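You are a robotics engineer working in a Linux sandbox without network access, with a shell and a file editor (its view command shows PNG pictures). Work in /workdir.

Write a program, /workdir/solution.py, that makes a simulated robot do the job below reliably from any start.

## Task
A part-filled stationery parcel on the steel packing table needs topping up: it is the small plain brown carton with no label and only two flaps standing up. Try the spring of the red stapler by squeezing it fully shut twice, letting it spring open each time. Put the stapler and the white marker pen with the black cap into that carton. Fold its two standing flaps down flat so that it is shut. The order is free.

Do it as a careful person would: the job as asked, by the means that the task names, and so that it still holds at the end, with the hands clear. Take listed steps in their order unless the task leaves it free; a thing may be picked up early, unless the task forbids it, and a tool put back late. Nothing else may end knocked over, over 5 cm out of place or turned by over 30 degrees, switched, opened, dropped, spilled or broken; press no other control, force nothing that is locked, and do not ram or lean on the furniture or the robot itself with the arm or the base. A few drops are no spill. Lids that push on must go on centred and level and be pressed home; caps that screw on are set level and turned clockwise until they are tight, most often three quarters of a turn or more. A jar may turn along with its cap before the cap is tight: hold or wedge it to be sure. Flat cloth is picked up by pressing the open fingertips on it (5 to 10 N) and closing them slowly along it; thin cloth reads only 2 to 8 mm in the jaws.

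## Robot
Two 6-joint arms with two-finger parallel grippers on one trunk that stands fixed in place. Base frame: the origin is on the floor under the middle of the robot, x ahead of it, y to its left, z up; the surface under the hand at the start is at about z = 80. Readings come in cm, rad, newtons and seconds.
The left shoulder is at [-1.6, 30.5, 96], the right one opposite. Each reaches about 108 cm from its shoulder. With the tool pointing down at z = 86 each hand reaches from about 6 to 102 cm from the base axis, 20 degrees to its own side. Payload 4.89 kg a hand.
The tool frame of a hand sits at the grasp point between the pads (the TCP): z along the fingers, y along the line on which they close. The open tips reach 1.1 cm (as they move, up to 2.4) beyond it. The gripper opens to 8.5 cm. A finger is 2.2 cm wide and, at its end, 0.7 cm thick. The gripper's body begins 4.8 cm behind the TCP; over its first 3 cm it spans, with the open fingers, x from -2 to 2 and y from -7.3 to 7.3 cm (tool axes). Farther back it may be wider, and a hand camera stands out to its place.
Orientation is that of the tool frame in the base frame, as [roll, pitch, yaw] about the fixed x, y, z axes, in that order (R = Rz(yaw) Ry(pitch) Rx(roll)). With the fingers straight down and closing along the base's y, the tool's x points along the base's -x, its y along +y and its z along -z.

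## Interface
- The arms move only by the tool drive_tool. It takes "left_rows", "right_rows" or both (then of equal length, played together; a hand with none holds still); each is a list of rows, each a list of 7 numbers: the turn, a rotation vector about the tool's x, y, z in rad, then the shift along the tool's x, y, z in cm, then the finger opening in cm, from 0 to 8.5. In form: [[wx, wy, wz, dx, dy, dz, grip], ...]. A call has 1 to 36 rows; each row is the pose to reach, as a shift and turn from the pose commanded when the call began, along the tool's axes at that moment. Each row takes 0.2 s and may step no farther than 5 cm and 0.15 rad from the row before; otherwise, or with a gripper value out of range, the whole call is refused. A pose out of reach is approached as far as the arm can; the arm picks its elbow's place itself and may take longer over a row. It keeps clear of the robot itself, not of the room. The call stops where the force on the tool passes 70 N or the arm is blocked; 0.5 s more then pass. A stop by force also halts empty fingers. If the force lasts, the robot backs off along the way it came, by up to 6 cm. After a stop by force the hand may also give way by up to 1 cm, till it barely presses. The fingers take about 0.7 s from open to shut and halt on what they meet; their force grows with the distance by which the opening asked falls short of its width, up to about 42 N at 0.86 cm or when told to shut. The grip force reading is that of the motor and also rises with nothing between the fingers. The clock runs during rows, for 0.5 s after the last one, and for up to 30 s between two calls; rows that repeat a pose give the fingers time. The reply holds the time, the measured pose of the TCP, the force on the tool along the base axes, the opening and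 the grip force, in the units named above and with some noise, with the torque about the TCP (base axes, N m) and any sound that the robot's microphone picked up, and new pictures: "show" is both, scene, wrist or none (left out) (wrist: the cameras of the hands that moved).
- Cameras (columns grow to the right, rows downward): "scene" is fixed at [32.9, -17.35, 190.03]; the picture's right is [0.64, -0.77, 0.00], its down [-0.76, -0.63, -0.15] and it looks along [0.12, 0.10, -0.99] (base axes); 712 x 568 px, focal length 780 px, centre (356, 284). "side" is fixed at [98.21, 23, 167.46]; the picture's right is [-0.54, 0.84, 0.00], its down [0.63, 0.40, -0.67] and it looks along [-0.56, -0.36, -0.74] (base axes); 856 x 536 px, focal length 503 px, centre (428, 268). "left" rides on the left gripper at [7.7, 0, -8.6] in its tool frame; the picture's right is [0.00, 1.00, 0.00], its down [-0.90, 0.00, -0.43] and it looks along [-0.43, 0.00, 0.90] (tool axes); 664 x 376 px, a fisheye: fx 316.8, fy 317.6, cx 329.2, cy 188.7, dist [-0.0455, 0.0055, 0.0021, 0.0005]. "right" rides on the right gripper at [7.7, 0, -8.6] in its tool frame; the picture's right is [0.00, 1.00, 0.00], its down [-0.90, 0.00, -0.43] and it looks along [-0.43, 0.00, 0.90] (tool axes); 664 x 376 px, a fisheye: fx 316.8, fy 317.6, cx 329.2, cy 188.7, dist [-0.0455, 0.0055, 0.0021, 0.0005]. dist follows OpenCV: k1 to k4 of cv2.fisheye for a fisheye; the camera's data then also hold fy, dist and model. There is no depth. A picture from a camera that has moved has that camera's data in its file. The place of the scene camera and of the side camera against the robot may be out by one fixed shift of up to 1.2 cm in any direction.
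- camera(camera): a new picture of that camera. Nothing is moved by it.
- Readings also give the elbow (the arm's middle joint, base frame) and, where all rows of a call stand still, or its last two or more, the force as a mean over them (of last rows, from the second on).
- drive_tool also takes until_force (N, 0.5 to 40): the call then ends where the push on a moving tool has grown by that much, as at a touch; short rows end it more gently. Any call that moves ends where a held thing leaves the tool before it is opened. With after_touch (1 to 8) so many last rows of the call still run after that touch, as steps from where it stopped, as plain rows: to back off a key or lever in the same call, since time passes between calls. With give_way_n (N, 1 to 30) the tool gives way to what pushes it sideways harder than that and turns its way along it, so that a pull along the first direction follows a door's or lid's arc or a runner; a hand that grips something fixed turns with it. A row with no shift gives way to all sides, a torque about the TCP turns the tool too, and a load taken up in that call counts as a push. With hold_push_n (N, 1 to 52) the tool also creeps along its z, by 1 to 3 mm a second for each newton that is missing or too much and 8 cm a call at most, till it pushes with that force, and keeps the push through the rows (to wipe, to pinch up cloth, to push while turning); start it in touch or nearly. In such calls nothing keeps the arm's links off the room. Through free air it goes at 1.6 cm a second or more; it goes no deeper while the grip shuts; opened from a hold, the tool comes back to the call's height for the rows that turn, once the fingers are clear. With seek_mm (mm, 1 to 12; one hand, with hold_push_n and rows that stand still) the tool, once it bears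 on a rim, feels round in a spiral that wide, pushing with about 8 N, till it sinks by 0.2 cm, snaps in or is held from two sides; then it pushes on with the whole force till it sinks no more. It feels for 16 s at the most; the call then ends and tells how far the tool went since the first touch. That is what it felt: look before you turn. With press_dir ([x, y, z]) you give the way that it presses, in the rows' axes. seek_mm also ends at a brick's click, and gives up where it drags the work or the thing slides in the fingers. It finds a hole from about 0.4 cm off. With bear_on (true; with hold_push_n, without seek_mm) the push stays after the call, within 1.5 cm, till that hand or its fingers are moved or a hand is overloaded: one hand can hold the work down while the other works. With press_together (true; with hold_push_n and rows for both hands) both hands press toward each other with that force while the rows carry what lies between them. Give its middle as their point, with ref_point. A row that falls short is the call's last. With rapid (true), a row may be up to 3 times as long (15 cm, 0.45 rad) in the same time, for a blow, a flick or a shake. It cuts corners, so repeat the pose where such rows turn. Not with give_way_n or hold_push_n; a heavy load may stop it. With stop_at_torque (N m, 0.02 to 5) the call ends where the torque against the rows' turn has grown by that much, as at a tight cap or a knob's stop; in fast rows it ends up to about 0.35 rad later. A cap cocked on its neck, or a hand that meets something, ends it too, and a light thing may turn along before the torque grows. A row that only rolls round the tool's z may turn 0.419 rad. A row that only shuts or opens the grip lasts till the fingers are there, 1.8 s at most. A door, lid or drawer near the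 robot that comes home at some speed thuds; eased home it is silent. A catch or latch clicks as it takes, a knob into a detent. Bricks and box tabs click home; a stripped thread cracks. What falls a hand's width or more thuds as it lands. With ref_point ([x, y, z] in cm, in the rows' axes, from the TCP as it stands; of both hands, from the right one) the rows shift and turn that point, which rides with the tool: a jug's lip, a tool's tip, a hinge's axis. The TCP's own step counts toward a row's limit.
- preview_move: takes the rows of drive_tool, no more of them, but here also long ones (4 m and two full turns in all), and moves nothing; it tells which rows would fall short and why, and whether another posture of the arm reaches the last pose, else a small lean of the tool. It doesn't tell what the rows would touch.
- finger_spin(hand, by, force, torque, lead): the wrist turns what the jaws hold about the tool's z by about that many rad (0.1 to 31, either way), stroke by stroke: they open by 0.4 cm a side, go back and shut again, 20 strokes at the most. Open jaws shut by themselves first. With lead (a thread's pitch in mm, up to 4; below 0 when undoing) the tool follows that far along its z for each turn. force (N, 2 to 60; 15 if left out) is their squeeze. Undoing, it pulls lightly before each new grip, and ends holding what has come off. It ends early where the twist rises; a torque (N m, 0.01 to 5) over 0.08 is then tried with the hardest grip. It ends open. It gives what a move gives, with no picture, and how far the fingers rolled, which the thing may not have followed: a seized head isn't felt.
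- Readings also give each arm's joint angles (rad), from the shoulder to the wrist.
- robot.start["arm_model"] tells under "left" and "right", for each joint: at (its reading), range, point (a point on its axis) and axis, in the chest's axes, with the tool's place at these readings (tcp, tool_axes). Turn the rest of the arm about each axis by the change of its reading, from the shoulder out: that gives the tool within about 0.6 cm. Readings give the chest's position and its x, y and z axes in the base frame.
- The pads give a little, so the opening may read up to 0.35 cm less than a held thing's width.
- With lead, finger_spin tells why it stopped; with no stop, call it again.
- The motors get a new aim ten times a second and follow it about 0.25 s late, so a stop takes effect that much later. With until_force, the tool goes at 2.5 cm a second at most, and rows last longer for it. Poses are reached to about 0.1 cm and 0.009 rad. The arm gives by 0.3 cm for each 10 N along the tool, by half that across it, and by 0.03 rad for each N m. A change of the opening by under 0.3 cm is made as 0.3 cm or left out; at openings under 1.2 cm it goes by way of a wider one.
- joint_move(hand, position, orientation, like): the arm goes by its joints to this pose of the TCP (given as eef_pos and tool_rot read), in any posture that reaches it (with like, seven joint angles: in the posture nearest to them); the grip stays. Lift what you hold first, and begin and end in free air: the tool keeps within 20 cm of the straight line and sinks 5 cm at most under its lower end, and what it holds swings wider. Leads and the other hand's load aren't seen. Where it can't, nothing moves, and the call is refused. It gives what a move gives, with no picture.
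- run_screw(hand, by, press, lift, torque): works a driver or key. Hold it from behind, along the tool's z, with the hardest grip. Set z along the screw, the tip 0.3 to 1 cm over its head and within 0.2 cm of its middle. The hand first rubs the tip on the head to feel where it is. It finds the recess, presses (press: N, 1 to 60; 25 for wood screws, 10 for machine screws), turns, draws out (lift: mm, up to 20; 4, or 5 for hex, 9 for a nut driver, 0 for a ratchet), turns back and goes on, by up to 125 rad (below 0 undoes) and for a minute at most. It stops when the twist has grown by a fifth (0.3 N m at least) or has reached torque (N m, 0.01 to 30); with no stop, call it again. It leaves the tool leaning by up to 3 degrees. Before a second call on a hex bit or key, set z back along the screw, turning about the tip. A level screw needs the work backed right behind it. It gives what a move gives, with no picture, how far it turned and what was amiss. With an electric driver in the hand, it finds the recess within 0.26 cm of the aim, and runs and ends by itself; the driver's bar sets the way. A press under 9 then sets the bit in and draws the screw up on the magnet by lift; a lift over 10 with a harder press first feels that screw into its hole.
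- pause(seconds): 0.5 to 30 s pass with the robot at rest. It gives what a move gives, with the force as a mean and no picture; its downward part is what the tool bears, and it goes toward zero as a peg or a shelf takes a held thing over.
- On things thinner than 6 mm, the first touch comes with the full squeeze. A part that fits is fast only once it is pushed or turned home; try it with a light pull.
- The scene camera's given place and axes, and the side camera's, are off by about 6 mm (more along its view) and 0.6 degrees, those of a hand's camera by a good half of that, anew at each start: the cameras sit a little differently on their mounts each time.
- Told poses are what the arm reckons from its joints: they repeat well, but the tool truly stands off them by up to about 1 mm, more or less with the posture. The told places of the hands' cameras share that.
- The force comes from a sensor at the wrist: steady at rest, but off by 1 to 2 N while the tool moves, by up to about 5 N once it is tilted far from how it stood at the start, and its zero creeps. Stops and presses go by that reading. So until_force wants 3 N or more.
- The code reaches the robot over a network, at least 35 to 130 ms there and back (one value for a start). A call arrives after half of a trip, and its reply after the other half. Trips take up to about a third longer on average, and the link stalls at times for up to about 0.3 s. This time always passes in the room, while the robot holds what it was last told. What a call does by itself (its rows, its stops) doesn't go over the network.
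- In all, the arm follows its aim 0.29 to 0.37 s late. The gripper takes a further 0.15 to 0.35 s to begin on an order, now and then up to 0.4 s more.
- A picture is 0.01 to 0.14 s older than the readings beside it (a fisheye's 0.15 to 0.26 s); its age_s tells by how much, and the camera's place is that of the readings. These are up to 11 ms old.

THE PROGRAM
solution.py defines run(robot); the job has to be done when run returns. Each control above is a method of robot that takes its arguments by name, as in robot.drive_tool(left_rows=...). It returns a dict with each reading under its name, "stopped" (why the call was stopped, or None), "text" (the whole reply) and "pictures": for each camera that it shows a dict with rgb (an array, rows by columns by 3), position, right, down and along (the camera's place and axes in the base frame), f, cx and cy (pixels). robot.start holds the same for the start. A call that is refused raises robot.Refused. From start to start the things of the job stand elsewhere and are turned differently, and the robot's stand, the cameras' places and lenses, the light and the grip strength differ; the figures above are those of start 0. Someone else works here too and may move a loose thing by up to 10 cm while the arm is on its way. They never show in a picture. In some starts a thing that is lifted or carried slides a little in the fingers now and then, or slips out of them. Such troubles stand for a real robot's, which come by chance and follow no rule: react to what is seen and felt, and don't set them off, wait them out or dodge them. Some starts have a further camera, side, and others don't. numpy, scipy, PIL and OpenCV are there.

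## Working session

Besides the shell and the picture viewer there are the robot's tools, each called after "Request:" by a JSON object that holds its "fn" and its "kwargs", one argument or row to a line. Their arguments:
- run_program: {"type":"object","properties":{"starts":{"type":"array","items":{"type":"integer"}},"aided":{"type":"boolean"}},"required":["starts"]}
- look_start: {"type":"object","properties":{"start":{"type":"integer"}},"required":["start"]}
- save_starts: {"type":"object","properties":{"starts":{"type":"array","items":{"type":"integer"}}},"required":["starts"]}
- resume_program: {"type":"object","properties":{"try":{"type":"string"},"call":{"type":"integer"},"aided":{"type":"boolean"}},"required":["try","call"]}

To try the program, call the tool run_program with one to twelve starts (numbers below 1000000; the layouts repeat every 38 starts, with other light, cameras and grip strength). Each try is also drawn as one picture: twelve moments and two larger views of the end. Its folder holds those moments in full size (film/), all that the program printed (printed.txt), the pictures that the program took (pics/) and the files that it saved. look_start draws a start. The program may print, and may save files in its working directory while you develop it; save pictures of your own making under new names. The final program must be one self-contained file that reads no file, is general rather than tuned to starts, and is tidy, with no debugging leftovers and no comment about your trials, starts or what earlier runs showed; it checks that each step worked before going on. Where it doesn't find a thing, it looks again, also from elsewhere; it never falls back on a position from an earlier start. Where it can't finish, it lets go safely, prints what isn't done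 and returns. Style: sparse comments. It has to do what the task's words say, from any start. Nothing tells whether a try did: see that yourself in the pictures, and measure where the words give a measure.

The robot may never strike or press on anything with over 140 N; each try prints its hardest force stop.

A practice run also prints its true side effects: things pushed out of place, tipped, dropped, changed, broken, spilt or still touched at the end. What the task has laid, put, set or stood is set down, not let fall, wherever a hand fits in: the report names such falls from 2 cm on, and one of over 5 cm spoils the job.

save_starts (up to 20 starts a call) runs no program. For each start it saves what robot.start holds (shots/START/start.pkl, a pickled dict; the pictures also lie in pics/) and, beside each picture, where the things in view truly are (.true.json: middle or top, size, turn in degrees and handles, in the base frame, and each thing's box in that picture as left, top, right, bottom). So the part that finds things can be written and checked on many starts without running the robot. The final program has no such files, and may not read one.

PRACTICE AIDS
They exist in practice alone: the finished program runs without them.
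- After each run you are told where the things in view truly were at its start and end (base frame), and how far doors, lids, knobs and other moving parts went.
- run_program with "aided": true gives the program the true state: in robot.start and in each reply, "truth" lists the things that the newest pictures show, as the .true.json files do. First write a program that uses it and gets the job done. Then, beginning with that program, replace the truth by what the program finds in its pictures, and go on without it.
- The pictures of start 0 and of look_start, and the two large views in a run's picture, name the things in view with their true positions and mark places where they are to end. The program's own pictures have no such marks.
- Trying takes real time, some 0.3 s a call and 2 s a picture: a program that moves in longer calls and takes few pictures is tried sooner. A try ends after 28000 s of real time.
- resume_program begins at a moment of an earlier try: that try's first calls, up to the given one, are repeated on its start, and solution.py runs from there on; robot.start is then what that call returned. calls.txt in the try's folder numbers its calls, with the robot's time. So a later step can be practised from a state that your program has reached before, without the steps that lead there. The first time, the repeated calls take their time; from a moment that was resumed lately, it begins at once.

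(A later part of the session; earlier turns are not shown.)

```bash
cd /workdir; cat > tab.py <<'E'
import pickle,json,glob,os
import numpy as np
for s in sorted(int(x) for x in os.listdir('shots')):
    if not os.path.exists(f'shots/{s}/start.pkl'): continue
    d=pickle.load(open(f'shots/{s}/start.pkl','rb'))
    T={}
    for f in glob.glob(f'shots/{s}/pics/*.true.json'):
        for t in json.load(open(f))['things']: T[t['name']]=t
    print(s,list(d['pictures']),d['left_eef_pos'],d['right_eef_pos'],d['left_tool_rot'],d['right_tool_rot'], d['chest position'])
    for k,t in sorted(T.items()):
        print('    ',k,{a:b for a,b in t.items() if a not in('name','box','moves','tilt','shut_open')})
E
python3 tab.py | head -150
```

```text
0 ['scene', 'right', 'left', 'side'] [38.53, 4.47, 122.54] [36.42, -30.35, 130.6] [-3.141, 0.0, 3.142] [-3.141, 0.0, 3.142] [0.01, -0.01, 95.99]
     long parcel carton left flap {'centre': [53.2, -57.9, 104.9], 'handles': [[53.2, -58.0, 108.2]], 'axis': [1.0, 0.08, 0.0], 'pivot': [53.2, -57.8, 100.2], 'now': 1.4}
     marker pen {'centre': [61.7, 19.2, 80.9], 'size': [13.5, 2.0, 1.8], 'yaw': 16.0, 'foot_top_z': [80.0, 81.8]}
     plain parcel carton {'top': [55.7, -19.5, 80.6], 'size': [18.2, 18.4], 'yaw': -86.0}
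     plain parcel carton back flap {'centre': [65.0, -18.8, 104.8], 'handles': [[64.8, -18.8, 108.2]], 'axis': [0.08, -1.0, 0.0], 'pivot': [65.3, -18.8, 99.9], 'now': 3.4}
     plain parcel carton front flap {'centre': [46.2, -20.2, 104.8], 'handles': [[46.3, -20.2, 108.2]], 'axis': [-0.08, 1.0, 0.0], 'pivot': [46.1, -20.2, 99.9], 'now': 1.7}
     plain parcel carton left flap {'centre': [55.0, -11.0, 95.6], 'handles': [[55.1, -11.6, 92.4]], 'axis': [1.0, 0.08, 0.0], 'pivot': [55.0, -10.0, 100.2], 'now': 168.0}
     plain parcel carton right flap {'centre': [56.4, -28.0, 95.6], 'handles': [[56.3, -27.4, 92.4]], 'axis': [-1.0, -0.08, 0.0], 'pivot': [56.4, -29.0, 100.2], 'now': 168.0}
     stapler {'centre': [50.2, 3.0, 81.6], 'size': [15.0, 3.8, 3.2], 'yaw': 63.0, 'foot_top_z': [80.0, 83.2]}
     stapler arm {'centre': [50.3, 3.1, 84.1], 'handles': [[48.4, -0.6, 85.6]], 'axis': [0.89, -0.46, 0.0], 'pivot': [52.9, 8.2, 82.4], 'now': -0.0}
1 ['scene', 'right', 'left', 'side'] [38.45, 5.28, 119.29] [52.79, -30.0, 123.27] [-3.141, 0.0, -3.142] [-3.141, 0.0, 3.141] [0.01, -0.0, 96.01]
     brown tape roll {'centre': [50.7, -21.1, 83.1], 'size': [10.7, 10.7, 5.0], 'yaw': -90.0, 'foot_top_z': [80.6, 85.6]}
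     long parcel carton back flap {'centre': [59.7, -67.4, 104.8], 'handles': [[60.1, -67.4, 108.1]], 'axis': [0.08, -1.0, 0.0], 'pivot': [59.1, -67.5, 99.9], 'now': -7.0}
     long parcel carton left flap {'centre': [48.2, -59.6, 104.9], 'handles': [[48.2, -59.7, 108.2]], 'axis': [1.0, 0.08, 0.0], 'pivot': [48.2, -59.5, 100.2], 'now': 1.4}
     marker pen {'centre': [67.8, -3.2, 80.9], 'size': [13.5, 2.0, 1.8], 'yaw': 79.0, 'foot_top_z': [80.0, 81.8]}
     plain parcel carton {'centre': [50.7, -21.1, 90.1], 'size': [19.4, 19.6, 20.2], 'yaw': -86.0, 'foot_top_z': [80.0, 100.1]}
     plain parcel carton back flap {'centre': [60.0, -20.4, 104.8], 'handles': [[59.8, -20.4, 108.2]], 'axis': [0.08, -1.0, 0.0], 'pivot': [60.3, -20.4, 99.9], 'now': 3.4}
     plain parcel carton front flap {'centre': [41.2, -21.8, 104.8], 'handles': [[41.3, -21.8, 108.2]], 'axis': [-0.08, 1.0, 0.0], 'pivot': [41.1, -21.8, 99.9], 'now': 1.7}
     plain parcel carton left flap {'centre': [50.0, -12.6, 95.6], 'handles': [[50.1, -13.2, 92.4]], 'axis': [1.0, 0.08, 0.0], 'pivot': [50.0, -11.6, 100.2], 'now': 168.0}
     plain parcel carton right flap {'centre': [51.4, -29.6, 95.6], 'handles': [[51.3, -29.0, 92.4]], 'axis': [-1.0, -0.08, 0.0], 'pivot': [51.4, -30.6, 100.2], 'now': 168.0}
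     stapler {'centre': [53.5, 20.6, 81.6], 'size': [15.0, 3.8, 3.2], 'yaw': -86.0, 'foot_top_z': [80.0, 83.2]}
     stapler arm {'centre': [53.5, 20.4, 84.1], 'handles': [[53.2, 24.6, 85.6]], 'axis': [-1.0, -0.07, 0.0], 'pivot': [53.9, 14.7, 82.4], 'now': -0.0}
2 ['scene', 'right', 'left', 'side'] [50.84, 23.6, 122.84] [48.68, -27.77, 124.53] [-3.141, 0.0, -3.141] [-3.141, 0.0, 3.142] [-0.01, 0.0, 95.98]
     brown tape roll {'centre': [55.7, -14.6, 83.1], 'size': [10.7, 10.7, 5.0], 'yaw': -90.0, 'foot_top_z': [80.6, 85.6]}
     long parcel carton back flap {'centre': [64.7, -60.9, 104.8], 'handles': [[65.1, -60.9, 108.1]], 'axis': [0.08, -1.0, 0.0], 'pivot': [64.1, -61.0, 99.9], 'now': -7.0}
     long parcel carton front flap {'centre': [42.8, -62.7, 104.7], 'handles': [[42.2, -62.7, 108.1]], 'axis': [-0.08, 1.0, 0.0], 'pivot': [43.7, -62.6, 99.9], 'now': -10.0}
     long parcel carton left flap {'centre': [53.2, -53.1, 104.9], 'handles': [[53.2, -53.2, 108.2]], 'axis': [1.0, 0.08, 0.0], 'pivot': [53.2, -53.0, 100.2], 'now': 1.4}
     marker pen {'centre': [64.6, 27.8, 80.9], 'size': [13.5, 2.0, 1.8], 'yaw': 54.0, 'foot_top_z': [80.0, 81.8]}
     plain parcel carton {'centre': [55.7, -14.6, 90.1], 'size': [19.4, 19.6, 20.2], 'yaw': -86.0, 'foot_top_z': [80.0, 100.1]}
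     plain parcel carton back flap {'centre': [65.0, -13.9, 104.8], 'handles': [[64.8, -13.9, 108.2]], 'axis': [0.08, -1.0, 0.0], 'pivot': [65.3, -13.9, 99.9], 'now': 3.4}
     plain parcel carton front flap {'centre': [46.2, -15.3, 104.8], 'handles': [[46.3, -15.3, 108.2]], 'axis': [-0.08, 1.0, 0.0], 'pivot': [46.1, -15.3, 99.9], 'now': 1.7}
     plain parcel carton left flap {'centre': [55.0, -6.1, 95.6], 'handles': [[55.1, -6.7, 92.4]], 'axis': [1.0, 0.08, 0.0], 'pivot': [55.0, -5.1, 100.2], 'now': 168.0}
     plain parcel carton right flap {'centre': [56.4, -23.1, 95.6], 'handles': [[56.3, -22.5, 92.4]], 'axis': [-1.0, -0.08, 0.0], 'pivot': [56.4, -24.1, 100.2], 'now': 168.0}
     stapler {'centre': [41.2, 30.2, 81.6], 'size': [15.0, 3.8, 3.2], 'yaw': 27.0, 'foot_top_z': [80.0, 83.2]}
     stapler arm {'centre': [41.3, 30.3, 84.1], 'handles': [[37.6, 28.4, 85.6]], 'axis': [0.45, -0.89, 0.0], 'pivot': [46.5, 32.8, 82.4], 'now': -0.0}
3 ['scene', 'right', 'left', 'side'] [38.51, 4.61, 122.42] [41.88, -37.26, 121.82] [3.141, 0.0, -3.142] [3.142, 0.002, -3.141] [0.0, 0.01, 95.99]
     brown tape roll {'centre': [50.7, -22.7, 83.1], 'size': [10.7, 10.7, 5.0], 'yaw': -90.0, 'foot_top_z': [80.6, 85.6]}
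     long parcel carton back flap {'centre': [59.7, -69.0, 104.8], 'handles': [[60.1, -69.0, 108.1]], 'axis': [0.08, -1.0, 0.0], 'pivot': [59.1, -69.1, 99.9], 'now': -7.0}
     long parcel carton front flap {'centre': [37.8, -70.8, 104.7], 'handles': [[37.2, -70.8, 108.1]], 'axis': [-0.08, 1.0, 0.0], 'pivot': [38.7, -70.7, 99.9], 'now': -10.0}
     long parcel carton left flap {'centre': [48.2, -61.2, 104.9], 'handles': [[48.2, -61.3, 108.2]], 'axis': [1.0, 0.08, 0.0], 'pivot': [48.2, -61.1, 100.2], 'now': 1.4}
     marker pen {'centre': [56.2, 16.0, 80.9], 'size': [13.5, 2.0, 1.8], 'yaw': 23.0, 'foot_top_z': [80.0, 81.8]}
     plain parcel carton {'centre': [50.7, -22.7, 90.1], 'size': [19.4, 19.6, 20.2], 'yaw': -86.0, 'foot_top_z': [80.0, 100.1]}
     plain parcel carton back flap {'centre': [60.0, -22.0, 104.8], 'handles': [[59.8, -22.0, 108.2]], 'axis': [0.08, -1.0, 0.0], 'pivot': [60.3, -22.0, 99.9], 'now': 3.4}
     plain parcel carton front flap {'centre': [41.2, -23.4, 104.8], 'handles': [[41.3, -23.4, 108.2]], 'axis': [-0.08, 1.0, 0.0], 'pivot': [41.1, -23.4, 99.9], 'now': 1.7}
     plain parcel carton left flap {'centre': [50.0, -14.2, 95.6], 'handles': [[50.1, -14.8, 92.4]], 'axis': [1.0, 0.08, 0.0], 'pivot': [50.0, -13.2, 100.2], 'now': 168.0}
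     plain parcel carton right flap {'centre': [51.4, -31.2, 95.6], 'handles': [[51.3, -30.6, 92.4]], 'axis': [-1.0, -0.08, 0.0], 'pivot': [51.4, -32.2, 100.2], 'now': 168.0}
     stapler {'centre': [41.0, -1.7, 81.6], 'size': [15.0, 3.8, 3.2], 'yaw': -74.0, 'foot_top_z': [80.0, 83.2]}
     stapler arm {'centre': [41.0, -1.8, 84.1], 'handles': [[39.9, 2.1, 85.6]], 'axis': [-0.96, -0.28, 0.0], 'pivot': [42.7, -7.4, 82.4], 'now': -0.0}
4 ['scene', 'right', 'left', 'side'] [38.14, -7.29, 119.24] [45.45, -48.42, 122.02] [-3.141, 0.0, 3.14] [3.141, 0.0, 3.142] [0.01, -0.02, 96.0]
     brown tape roll {'centre': [50.7, -36.9, 83.1], 'size': [10.7, 10.7, 5.0], 'yaw': -90.0, 'foot_top_z': [80.6, 85.6]}
     custard puff case front flap {'centre': [80.2, -68.7, 109.4], 'handles': [[86.0, -69.5, 108.5]], 'axis': [0.12, 0.99, 0.0], 'pivot': [72.9, -67.8, 110.6], 'now': 99.0}
     long parcel carton back flap {'centre': [59.7, -83.2, 104.8], 'handles': [[60.1, -83.2, 108.1]], 'axis': [0.08, -1.0, 0.0], 'pivot': [59.1, -83.3, 99.9], 'now': -7.0}
     long parcel carton front flap {'centre': [37.8, -85.0, 104.7], 'handles': [[37.2, -85.0, 108.1]], 'axis': [-0.08, 1.0, 0.0], 'pivot': [38.7, -84.9, 99.9], 'now': -10.0}
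     long parcel carton left flap {'centre': [48.2, -75.4, 104.9], 'handles': [[48.2, -75.5, 108.2]], 'axis': [1.0, 0.08, 0.0], 'pivot': [48.2, -75.3, 100.2], 'now': 1.4}
     marker pen {'centre': [58.7, -18.2, 80.9], 'size': [13.5, 2.0, 1.8], 'yaw': -25.0, 'foot_top_z': [80.0, 81.8]}
     plain parcel carton {'centre': [50.7, -36.9, 90.1], 'size': [19.4, 19.6, 20.2], 'yaw': -86.0, 'foot_top_z': [80.0, 100.1]}
     plain parcel carton back flap {'centre': [60.0, -36.2, 104.8], 'handles': [[59.8, -36.2, 108.2]], 'axis': [0.08, -1.0, 0.0], 'pivot': [60.3, -36.2, 99.9], 'now': 3.4}
     plain parcel carton front flap {'centre': [41.2, -37.6, 104.8], 'handles': [[41.3, -37.6, 108.2]], 'axis': [-0.08, 1.0, 0.0], 'pivot': [41.1, -37.6, 99.9], 'now': 1.7}
     plain parcel carton left flap {'centre': [50.0, -28.4, 95.6], 'handles': [[50.1, -29.0, 92.4]], 'axis': [1.0, 0.08, 0.0], 'pivot': [50.0, -27.4, 100.2], 'now': 168.0}
     plain parcel carton right flap {'centre': [51.3, -45.4, 95.6], 'handles': [[51.3, -44.8, 92.4]], 'axis': [-1.0, -0.08, 0.0], 'pivot': [51.4, -46.4, 100.2], 'now': 168.0}
     stapler {'centre': [45.7, 2.3, 81.6], 'size': [15.0, 3.8, 3.2], 'yaw': 113.0, 'foot_top_z': [80.0, 83.2]}
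     stapler arm {'centre': [45.6, 2.4, 84.1], 'handles': [[47.3, -1.4, 85.6]], 'axis': [0.92, 0.39, 0.0], 'pivot': [43.4, 7.7, 82.4], 'now': -0.0}
5 ['scene', 'right', 'left', 'side'] [38.03, 7.58, 127.73] [46.72, -30.92, 126.67] [-3.141, 0.0, -3.142] [-3.141, 0.002, -3.142] [-0.01, -0.0, 96.01]
     long parcel carton back flap {'centre': [59.7, -60.9, 104.8], 'handles': [[60.1, -60.9, 108.1]], 'axis': [0.08, -1.0, 0.0], 'pivot': [59.1, -61.0, 99.9], 'now': -7.0}
     long parcel carton front flap {'centre': [37.8, -62.7, 104.7], 'handles': [[37.2, -62.7, 108.1]], 'axis': [-0.08, 1.0, 0.0], 'pivot': [38.7, -62.6, 99.9], 'now': -10.0}
     long parcel carton left flap {'centre': [48.2, -53.1, 104.9], 'handles': [[48.2, -53.2, 108.2]], 'axis': [1.0, 0.08, 0.0], 'pivot': [48.2, -53.0, 100.2], 'now': 1.4}
     marker pen {'centre': [67.5, 15.3, 80.9], 'size': [13.5, 2.0, 1.8], 'yaw': 99.0, 'foot_top_z': [80.0, 81.8]}
     plain parcel carton {'centre': [50.7, -14.6, 90.1], 'size': [19.4, 19.6, 20.2], 'yaw': -86.0, 'foot_top_z': [80.0, 100.1]}
     plain parcel carton back flap {'centre': [60.0, -13.9, 104.8], 'handles': [[59.8, -13.9, 108.2]], 'axis': [0.08, -1.0, 0.0], 'pivot': [60.3, -13.9, 99.9], 'now': 3.4}
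     plain parcel carton front flap {'centre': [41.2, -15.3, 104.8], 'handles': [[41.3, -15.3, 108.2]], 'axis': [-0.08, 1.0, 0.0], 'pivot': [41.1, -15.3, 99.9], 'now': 1.7}
     plain parcel carton left flap {'centre': [50.0, -6.1, 95.6], 'handles': [[50.1, -6.7, 92.4]], 'axis': [1.0, 0.08, 0.0], 'pivot': [50.0, -5.1, 100.2], 'now': 168.0}
     plain parcel carton right flap {'centre': [51.4, -23.1, 95.6], 'handles': [[51.3, -22.5, 92.4]], 'axis': [-1.0, -0.08, 0.0], 'pivot': [51.4, -24.1, 100.2], 'now': 168.0}
     stapler {'centre': [51.0, 12.5, 81.6], 'size': [15.0, 3.8, 3.2], 'yaw': -20.0, 'foot_top_z': [80.0, 83.2]}
     stapler arm {'centre': [51.1, 12.5, 84.1], 'handles': [[47.2, 13.9, 85.6]], 'axis': [-0.34, -0.94, 0.0], 'pivot': [56.5, 10.5, 82.4], 'now': -0.0}
7 ['scene', 'right', 'left', 'side'] [38.81, 0.23, 119.29] [46.31, -54.07, 126.34] [3.142, 0.0, 3.141] [-3.141, 0.003, 3.14] [0.0, -0.01, 96.01]
     long parcel carton back flap {'centre': [64.7, -80.8, 104.8], 'handles': [[65.1, -80.8, 108.1]], 'axis': [0.08, -1.0, 0.0], 'pivot': [64.1, -80.9, 99.9], 'now': -7.0}
     long parcel carton front flap {'centre': [42.8, -82.6, 104.7], 'handles': [[42.2, -82.6, 108.1]], 'axis': [-0.08, 1.0, 0.0], 'pivot': [43.7, -82.5, 99.9], 'now': -10.0}
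     long parcel carton left flap {'centre': [53.2, -73.0, 104.9], 'handles': [[53.2, -73.1, 108.2]], 'axis': [1.0, 0.08, 0.0], 'pivot': [53.2, -72.9, 100.2], 'now': 1.4}
     long parcel carton right flap {'centre': [54.6, -90.5, 104.9], 'handles': [[54.6, -90.5, 108.2]], 'axis': [-1.0, -0.08, 0.0], 'pivot': [54.6, -90.5, 100.2], 'now': 0.0}
     marker pen {'centre': [64.1, -0.2, 80.9], 'size': [13.5, 2.0, 1.8], 'yaw': 111.0, 'foot_top_z': [80.0, 81.8]}
     plain parcel carton {'top': [55.7, -34.5, 80.6], 'size': [18.2, 18.4], 'yaw': -86.0}
     plain parcel carton back flap {'centre': [65.0, -33.8, 104.8], 'handles': [[64.8, -33.8, 108.2]], 'axis': [0.08, -1.0, 0.0], 'pivot': [65.3, -33.8, 99.9], 'now': 3.4}
     plain parcel carton front flap {'centre': [46.2, -35.2, 104.8], 'handles': [[46.3, -35.2, 108.2]], 'axis': [-0.08, 1.0, 0.0], 'pivot': [46.1, -35.2, 99.9], 'now': 1.7}
     plain parcel carton left flap {'centre': [55.0, -26.0, 95.6], 'handles': [[55.1, -26.6, 92.4]], 'axis': [1.0, 0.08, 0.0], 'pivot': [55.0, -25.0, 100.2], 'now': 168.0}
     plain parcel carton right flap {'centre': [56.3, -43.0, 95.6], 'handles': [[56.3, -42.4, 92.4]], 'axis': [-1.0, -0.08, 0.0], 'pivot': [56.4, -44.0, 100.2], 'now': 168.0}
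     stapler {'centre': [52.0, -5.4, 81.6], 'size': [15.0, 3.8, 3.2], 'yaw': -38.0, 'foot_top_z': [80.0, 83.2]}
     stapler arm {'centre': [52.1, -5.5, 84.1], 'handles': [[48.9, -2.9, 85.6]], 'axis': [-0.62, -0.78, 0.0], 'pivot': [56.6, -9.1, 82.4], 'now': -0.0}
8 ['scene', 'right', 'left', 'side'] [44.44, 34.15, 126.81] [46.81, -7.54, 119.3] [-3.142, 0.002, 3.142] [-3.141, 0.002, 3.142] [-0.0, 0.01, 96.0]
     brown tape roll {'centre': [45.7, -1.9, 83.1], 'size': [10.7, 10.7, 5.0], 'yaw': -90.0, 'foot_top_z': [80.6, 85.6]}
     long parcel carton back flap {'centre': [54.7, -48.2, 104.8], 'handles': [[55.1, -48.2, 108.1]], 'axis': [0.08, -1.0, 0.0], 'pivot': [54.1, -48.3, 99.9], 'now': -7.0}
     long parcel carton left flap {'centre': [43.2, -40.4, 104.9], 'handles': [[43.2, -40.5, 108.2]], 'axis': [1.0, 0.08, 0.0], 'pivot': [43.2, -40.3, 100.2], 'now': 1.4}
     marker pen {'centre': [55.6, 26.0, 80.9], 'size': [13.5, 2.0, 1.8], 'yaw': 19.0, 'foot_top_z': [80.0, 81.8]}
     plain parcel carton {'centre': [45.7, -1.9, 90.1], 'size': [19.4, 19.6, 20.2], 'yaw': -86.0, 'foot_top_z': [80.0, 100.1]}
     plain parcel carton back flap {'centre': [55.0, -1.2, 104.8], 'handles': [[54.8, -1.2, 108.2]], 'axis': [0.08, -1.0, 0.0], 'pivot': [55.3, -1.2, 99.9], 'now': 3.4}
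     plain parcel carton front flap {'centre': [36.2, -2.6, 104.8], 'handles': [[36.3, -2.6, 108.2]], 'axis': [-0.08, 1.0, 0.0], 'pivot': [36.1, -2.6, 99.9], 'now': 1.7}
     plain parcel carton left flap {'centre': [45.0, 6.6, 95.6], 'handles': [[45.1, 6.0, 92.4]], 'axis': [1.0, 0.08, 0.0], 'pivot': [45.0, 7.6, 100.2], 'now': 168.0}
     plain parcel carton right flap {'centre': [46.4, -10.4, 95.6], 'handles': [[46.3, -9.8, 92.4]], 'axis': [-1.0, -0.08, 0.0], 'pivot': [46.4, -11.4, 100.2], 'now': 168.0}
     rice cracker bag {'centre': [81.2, -0.9, 92.8], 'size': [25.0, 6.8, 24.3], 'yaw': -95.0, 'foot_top_z': [80.6, 105.0]}
     rice cracker case front flap {'centre': [78.0, -0.6, 106.8], 'handles': [[83.6, -1.1, 106.1]], 'axis': [0.09, 1.0, 0.0], 'pivot': [71.0, 0.0, 107.7], 'now': 97.2}
     rice cracker case right flap {'centre': [90.4, -12.2, 114.2], 'handles': [[90.6, -9.7, 119.1]], 'axis': [-1.0, 0.09, 0.0], 'pivot': [90.1, -15.3, 108.0], 'now': 26.9}
     stapler {'centre': [35.0, 29.9, 81.6], 'size': [15.0, 3.8, 3.2], 'yaw': -13.0, 'foot_top_z': [80.0, 83.2]}
     stapler arm {'centre': [35.1, 29.9, 84.1], 'handles': [[31.1, 30.8, 85.6]], 'axis': [-0.22, -0.98, 0.0], 'pivot': [40.8, 28.6, 82.4], 'now': -0.0}
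9 ['scene', 'right', 'left', 'side'] [36.29, 13.79, 126.3] [42.37, -21.3, 127.17] [-3.142, 0.0, -3.142] [-3.141, 0.0, 3.141] [0.02, -0.0, 96.01]
     long parcel carton left flap {'centre': [48.2, -51.1, 104.9], 'handles': [[48.2, -51.2, 108.2]], 'axis': [1.0, 0.08, 0.0], 'pivot': [48.2, -51.0, 100.2], 'now': 1.4}
     marker pen {'centre': [52.0, 28.2, 80.9], 'size': [13.5, 2.0, 1.8], 'yaw': -80.0, 'foot_top_z': [80.0, 81.8]}
     plain parcel carton {'centre': [50.7, -12.6, 90.1], 'size': [19.4, 19.6, 20.2], 'yaw': -86.0, 'foot_top_z': [80.0, 100.1]}
     plain parcel carton back flap {'centre': [60.0, -11.9, 104.8], 'handles': [[59.8, -11.9, 108.2]], 'axis': [0.08, -1.0, 0.0], 'pivot': [60.3, -11.9, 99.9], 'now': 3.4}
     plain parcel carton front flap {'centre': [41.2, -13.3, 104.8], 'handles': [[41.3, -13.3, 108.2]], 'axis': [-0.08, 1.0, 0.0], 'pivot': [41.1, -13.3, 99.9], 'now': 1.7}
     plain parcel carton left flap {'centre': [50.0, -4.1, 95.6], 'handles': [[50.1, -4.7, 92.4]], 'axis': [1.0, 0.08, 0.0], 'pivot': [50.0, -3.1, 100.2], 'now': 168.0}
     plain parcel carton right flap {'centre': [51.4, -21.1, 95.6], 'handles': [[51.3, -20.5, 92.4]], 'axis': [-1.0, -0.08, 0.0], 'pivot': [51.4, -22.1, 100.2], 'now': 168.0}
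     stapler {'centre': [42.9, 8.9, 81.6], 'size': [15.0, 3.8, 3.2], 'yaw': 91.0, 'foot_top_z': [80.0, 83.2]}
     stapler arm {'centre': [42.9, 9.0, 84.1], 'handles': [[43.0, 4.9, 85.6]], 'axis': [1.0, 0.02, 0.0], 'pivot': [42.8, 14.8, 82.4], 'now': -0.0}
10 ['scene', 'right', 'left', 'side'] [36.91, 12.05, 129.34] [49.28, -34.18, 124.33] [-3.141, 0.0, -3.142] [-3.142, 0.0, -3.141] [-0.0, -0.01, 95.99]
     brown tape roll {'centre': [54.5, -17.9, 83.1], 'size': [10.7, 10.7, 5.0], 'yaw': -90.0, 'foot_top_z': [80.6, 85.6]}
     long parcel carton back flap {'centre': [63.5, -64.2, 104.8], 'handles': [[63.9, -64.2, 108.1]], 'axis': [0.08, -1.0, 0.0], 'pivot': [62.9, -64.3, 99.9], 'now': -7.0}
     long parcel carton front flap {'centre': [41.6, -66.0, 104.7], 'handles': [[41.0, -66.0, 108.1]], 'axis': [-0.08, 1.0, 0.0], 'pivot': [42.5, -65.9, 99.9], 'now': -10.0}
     long parcel carton left flap {'centre': [52.0, -56.4, 104.9], 'handles': [[52.0, -56.5, 108.2]], 'axis': [1.0, 0.08, 0.0], 'pivot': [52.0, -56.3, 100.2], 'now': 1.4}
     long parcel carton right flap {'centre': [53.4, -73.9, 104.9], 'handles': [[53.4, -73.9, 108.2]], 'axis': [-1.0, -0.08, 0.0], 'pivot': [53.4, -73.9, 100.2], 'now': 0.0}
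     marker pen {'centre': [61.2, 13.4, 80.9], 'size': [13.5, 2.0, 1.8], 'yaw': 64.0, 'foot_top_z': [80.0, 81.8]}
     plain parcel carton {'centre': [54.5, -17.9, 90.1], 'size': [19.4, 19.6, 20.2], 'yaw': -86.0, 'foot_top_z': [80.0, 100.1]}
     plain parcel carton back flap {'centre': [63.8, -17.2, 104.8], 'handles': [[63.6, -17.2, 108.2]], 'axis': [0.08, -1.0, 0.0], 'pivot': [64.1, -17.2, 99.9], 'now': 3.4}
     plain parcel carton front flap {'centre': [45.0, -18.6, 104.8], 'handles': [[45.1, -18.6, 108.2]], 'axis': [-0.08, 1.0, 0.0], 'pivot': [44.9, -18.6, 99.9], 'now': 1.7}
     plain parcel carton left flap {'centre': [53.8, -9.4, 95.6], 'handles': [[53.9, -10.0, 92.4]], 'axis': [1.0, 0.08, 0.0], 'pivot': [53.8, -8.4, 100.2], 'now': 168.0}
     plain parcel carton right flap {'centre': [55.2, -26.4, 95.6], 'handles': [[55.1, -25.8, 92.4]], 'axis': [-1.0, -0.08, 0.0], 'pivot': [55.2, -27.4, 100.2], 'now': 168.0}
     stapler {'centre': [46.0, 14.4, 81.6], 'size': [15.0, 3.8, 3.2], 'yaw': 145.0, 'foot_top_z': [80.0, 83.2]}
     stapler arm {'centre': [45.9, 14.5, 84.1], 'handles': [[49.3, 12.1, 85.6]], 'axis': [0.58, 0.82, 0.0], 'pivot': [41.2, 17.8, 82.4], 'now': -0.0}
11 ['scene', 'right', 'left', 'side'] [46.24, 31.76, 123.29] [38.03, -7.77, 123.16] [-3.142, 0.001, 3.142] [-3.141, 0.0, -3.141] [-0.01, -0.01, 95.99]
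     brown tape roll {'centre': [50.7, -0.4, 83.1], 'size': [10.7, 10.7, 5.0], 'yaw': -90.0, 'foot_top_z': [80.6, 85.6]}
     long parcel carton front flap {'centre': [37.8, -48.5, 104.7], 'handles': [[37.2, -48.5, 108.1]], 'axis': [-0.08, 1.0, 0.0], 'pivot': [38.7, -48.4, 99.9], 'now': -10.0}
     long parcel carton left flap {'centre': [48.2, -38.9, 104.9], 'handles': [[48.2, -39.0, 108.2]], 'axis': [1.0, 0.08, 0.0], 'pivot': [48.2, -38.8, 100.2], 'now': 1.4}
     marker pen {'centre': [66.8, 38.5, 80.9], 'size': [13.5, 2.0, 1.8], 'yaw': -143.0, 'foot_top_z': [80.0, 81.8]}
     plain parcel carton {'centre': [50.7, -0.4, 90.1], 'size': [19.4, 19.6, 20.2], 'yaw': -86.0, 'foot_top_z': [80.0, 100.1]}
     plain parcel carton back flap {'centre': [60.0, 0.3, 104.8], 'handles': [[59.8, 0.3, 108.2]], 'axis': [0.08, -1.0, 0.0], 'pivot': [60.3, 0.3, 99.9], 'now': 3.4}
     plain parcel carton front flap {'centre': [41.2, -1.1, 104.8], 'handles': [[41.3, -1.1, 108.2]], 'axis': [-0.08, 1.0, 0.0], 'pivot': [41.1, -1.1, 99.9], 'now': 1.7}
     plain parcel carton left flap {'centre': [50.0, 8.1, 95.6], 'handles': [[50.1, 7.5, 92.4]], 'axis': [1.0, 0.08, 0.0], 'pivot': [50.0, 9.1, 100.2], 'now': 168.0}
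     plain parcel carton right flap {'centre': [51.4, -8.9, 95.6], 'handles': [[51.3, -8.3, 92.4]], 'axis': [-1.0, -0.08, 0.0], 'pivot': [51.4, -9.9, 100.2], 'now': 168.0}
     stapler {'centre': [60.8, 22.0, 81.6], 'size': [15.0, 3.8, 3.2], 'yaw': 110.0, 'foot_top_z': [80.0, 83.2]}
     stapler arm {'centre': [60.8, 22.1, 84.1], 'handles': [[62.1, 18.2, 85.6]], 'axis': [0.94, 0.34, 0.0], 'pivot': [58.8, 27.5, 82.4], 'now': -0.0}
12 ['scene', 'right', 'left', 'side'] [38.73, 1.62, 121.35] [47.69, -52.69, 126.22] [3.141, -0.002, 3.139] [-3.141, 0.0, 3.138] [0.0, -0.0, 96.02]
     custard puff case front flap {'centre': [80.2, -68.7, 109.4], 'handles': [[86.0, -69.5, 108.5]], 'axis': [0.12, 0.99, 0.0], 'pivot': [72.9, -67.8, 110.6], 'now': 99.0}
     long parcel carton back flap {'centre': [59.7, -79.7, 104.8], 'handles': [[60.1, -79.7, 108.1]], 'axis': [0.08, -1.0, 0.0], 'pivot': [59.1, -79.8, 99.9], 'now': -7.0}
     long parcel carton front flap {'centre': [37.8, -81.5, 104.7], 'handles': [[37.2, -81.5, 108.1]], 'axis': [-0.08, 1.0, 0.0], 'pivot': [38.7, -81.4, 99.9], 'now': -10.0}
     long parcel carton left flap {'centre': [48.2, -71.9, 104.9], 'handles': [[48.2, -72.0, 108.2]], 'axis': [1.0, 0.08, 0.0], 'pivot': [48.2, -71.8, 100.2], 'now': 1.4}
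     long parcel carton right flap {'centre': [49.6, -89.4, 104.9], 'handles': [[49.6, -89.4, 108.2]], 'axis': [-1.0, -0.08, 0.0], 'pivot': [49.6, -89.4, 100.2], 'now': 0.0}
     marker pen {'centre': [67.5, 7.7, 80.9], 'size': [13.5, 2.0, 1.8], 'yaw': 135.0, 'foot_top_z': [80.0, 81.8]}
     plain parcel carton {'centre': [50.7, -33.5, 90.1], 'size': [19.4, 19.6, 20.2], 'yaw': -86.0, 'foot_top_z': [80.0, 100.1]}
     plain parcel carton back flap {'centre': [60.0, -32.8, 104.8], 'handles': [[59.8, -32.8, 108.2]], 'axis': [0.08, -1.0, 0.0], 'pivot': [60.3, -32.8, 99.9], 'now': 3.4}
     plain parcel carton front flap {'centre': [41.2, -34.2, 104.8], 'handles': [[41.3, -34.2, 108.2]], 'axis': [-0.08, 1.0, 0.0], 'pivot': [41.1, -34.2, 99.9], 'now': 1.7}
     plain parcel carton left flap {'centre': [50.0, -25.0, 95.6], 'handles': [[50.1, -25.6, 92.4]], 'axis': [1.0, 0.08, 0.0], 'pivot': [50.0, -24.0, 100.2], 'now': 168.0}
     plain parcel carton right flap {'centre': [51.3, -42.0, 95.6], 'handles': [[51.3, -41.4, 92.4]], 'axis': [-1.0, -0.08, 0.0], 'pivot': [51.4, -43.0, 100.2], 'now': 168.0}Traceback (most recent call last):
  File "/workdir/tab.py", line 11, in <module>
    print('    ',k,{a:b for a,b in t.items() if a not in('name','box','moves','tilt','shut_open')})
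    ~~~~~^^^^^^^^^^^^^^^^^^^^^^^^^^^^^^^^^^^^^^^^^^^^^^^^^^^^^^^^^^^^^^^^^^^^^^^^^^^^^^^^^^^^^^^^^^
BrokenPipeError: [Errno 32] Broken pipe
```

```bash
cd /workdir; mkdir -p v; cat > mont.py <<'E'
import cv2,sys,os,numpy as np
def mont(files,out,cols,w,labels=None):
    ims=[]
    for i,f in enumerate(files):
        im=cv2.imread(f) if isinstance(f,str) else f
        h=int(im.shape[0]*w/im.shape[1]); im=cv2.resize(im,(w,h),interpolation=cv2.INTER_AREA)
        cv2.putText(im,str(labels[i]) if labels else str(i),(5,20),0,0.6,(0,0,255),2)
        ims.append(im)
    H=max(i.shape[0] for i in ims)
    ims=[np.pad(i,((0,H-i.shape[0]),(0,0),(0,0))) for i in ims]
    while len(ims)%cols: ims.append(np.zeros_like(ims[0]))
    cv2.imwrite(out,np.vstack([np.hstack(ims[i:i+cols]) for i in range(0,len(ims),cols)]))
if __name__=='__main__':
    S=[s for s in range(39) if os.path.exists(f'shots/{s}/start.pkl')]
    for k in range(0,len(S),12):
        mont([f'shots/{s}/pics/000_scene.png' for s in S[k:k+12]],f'v/scene{k//12}.png',4,480,S[k:k+12])
E
python3 mont.py; ls v
```

```text
scene0.png
scene1.png
scene2.png
scene3.png
```

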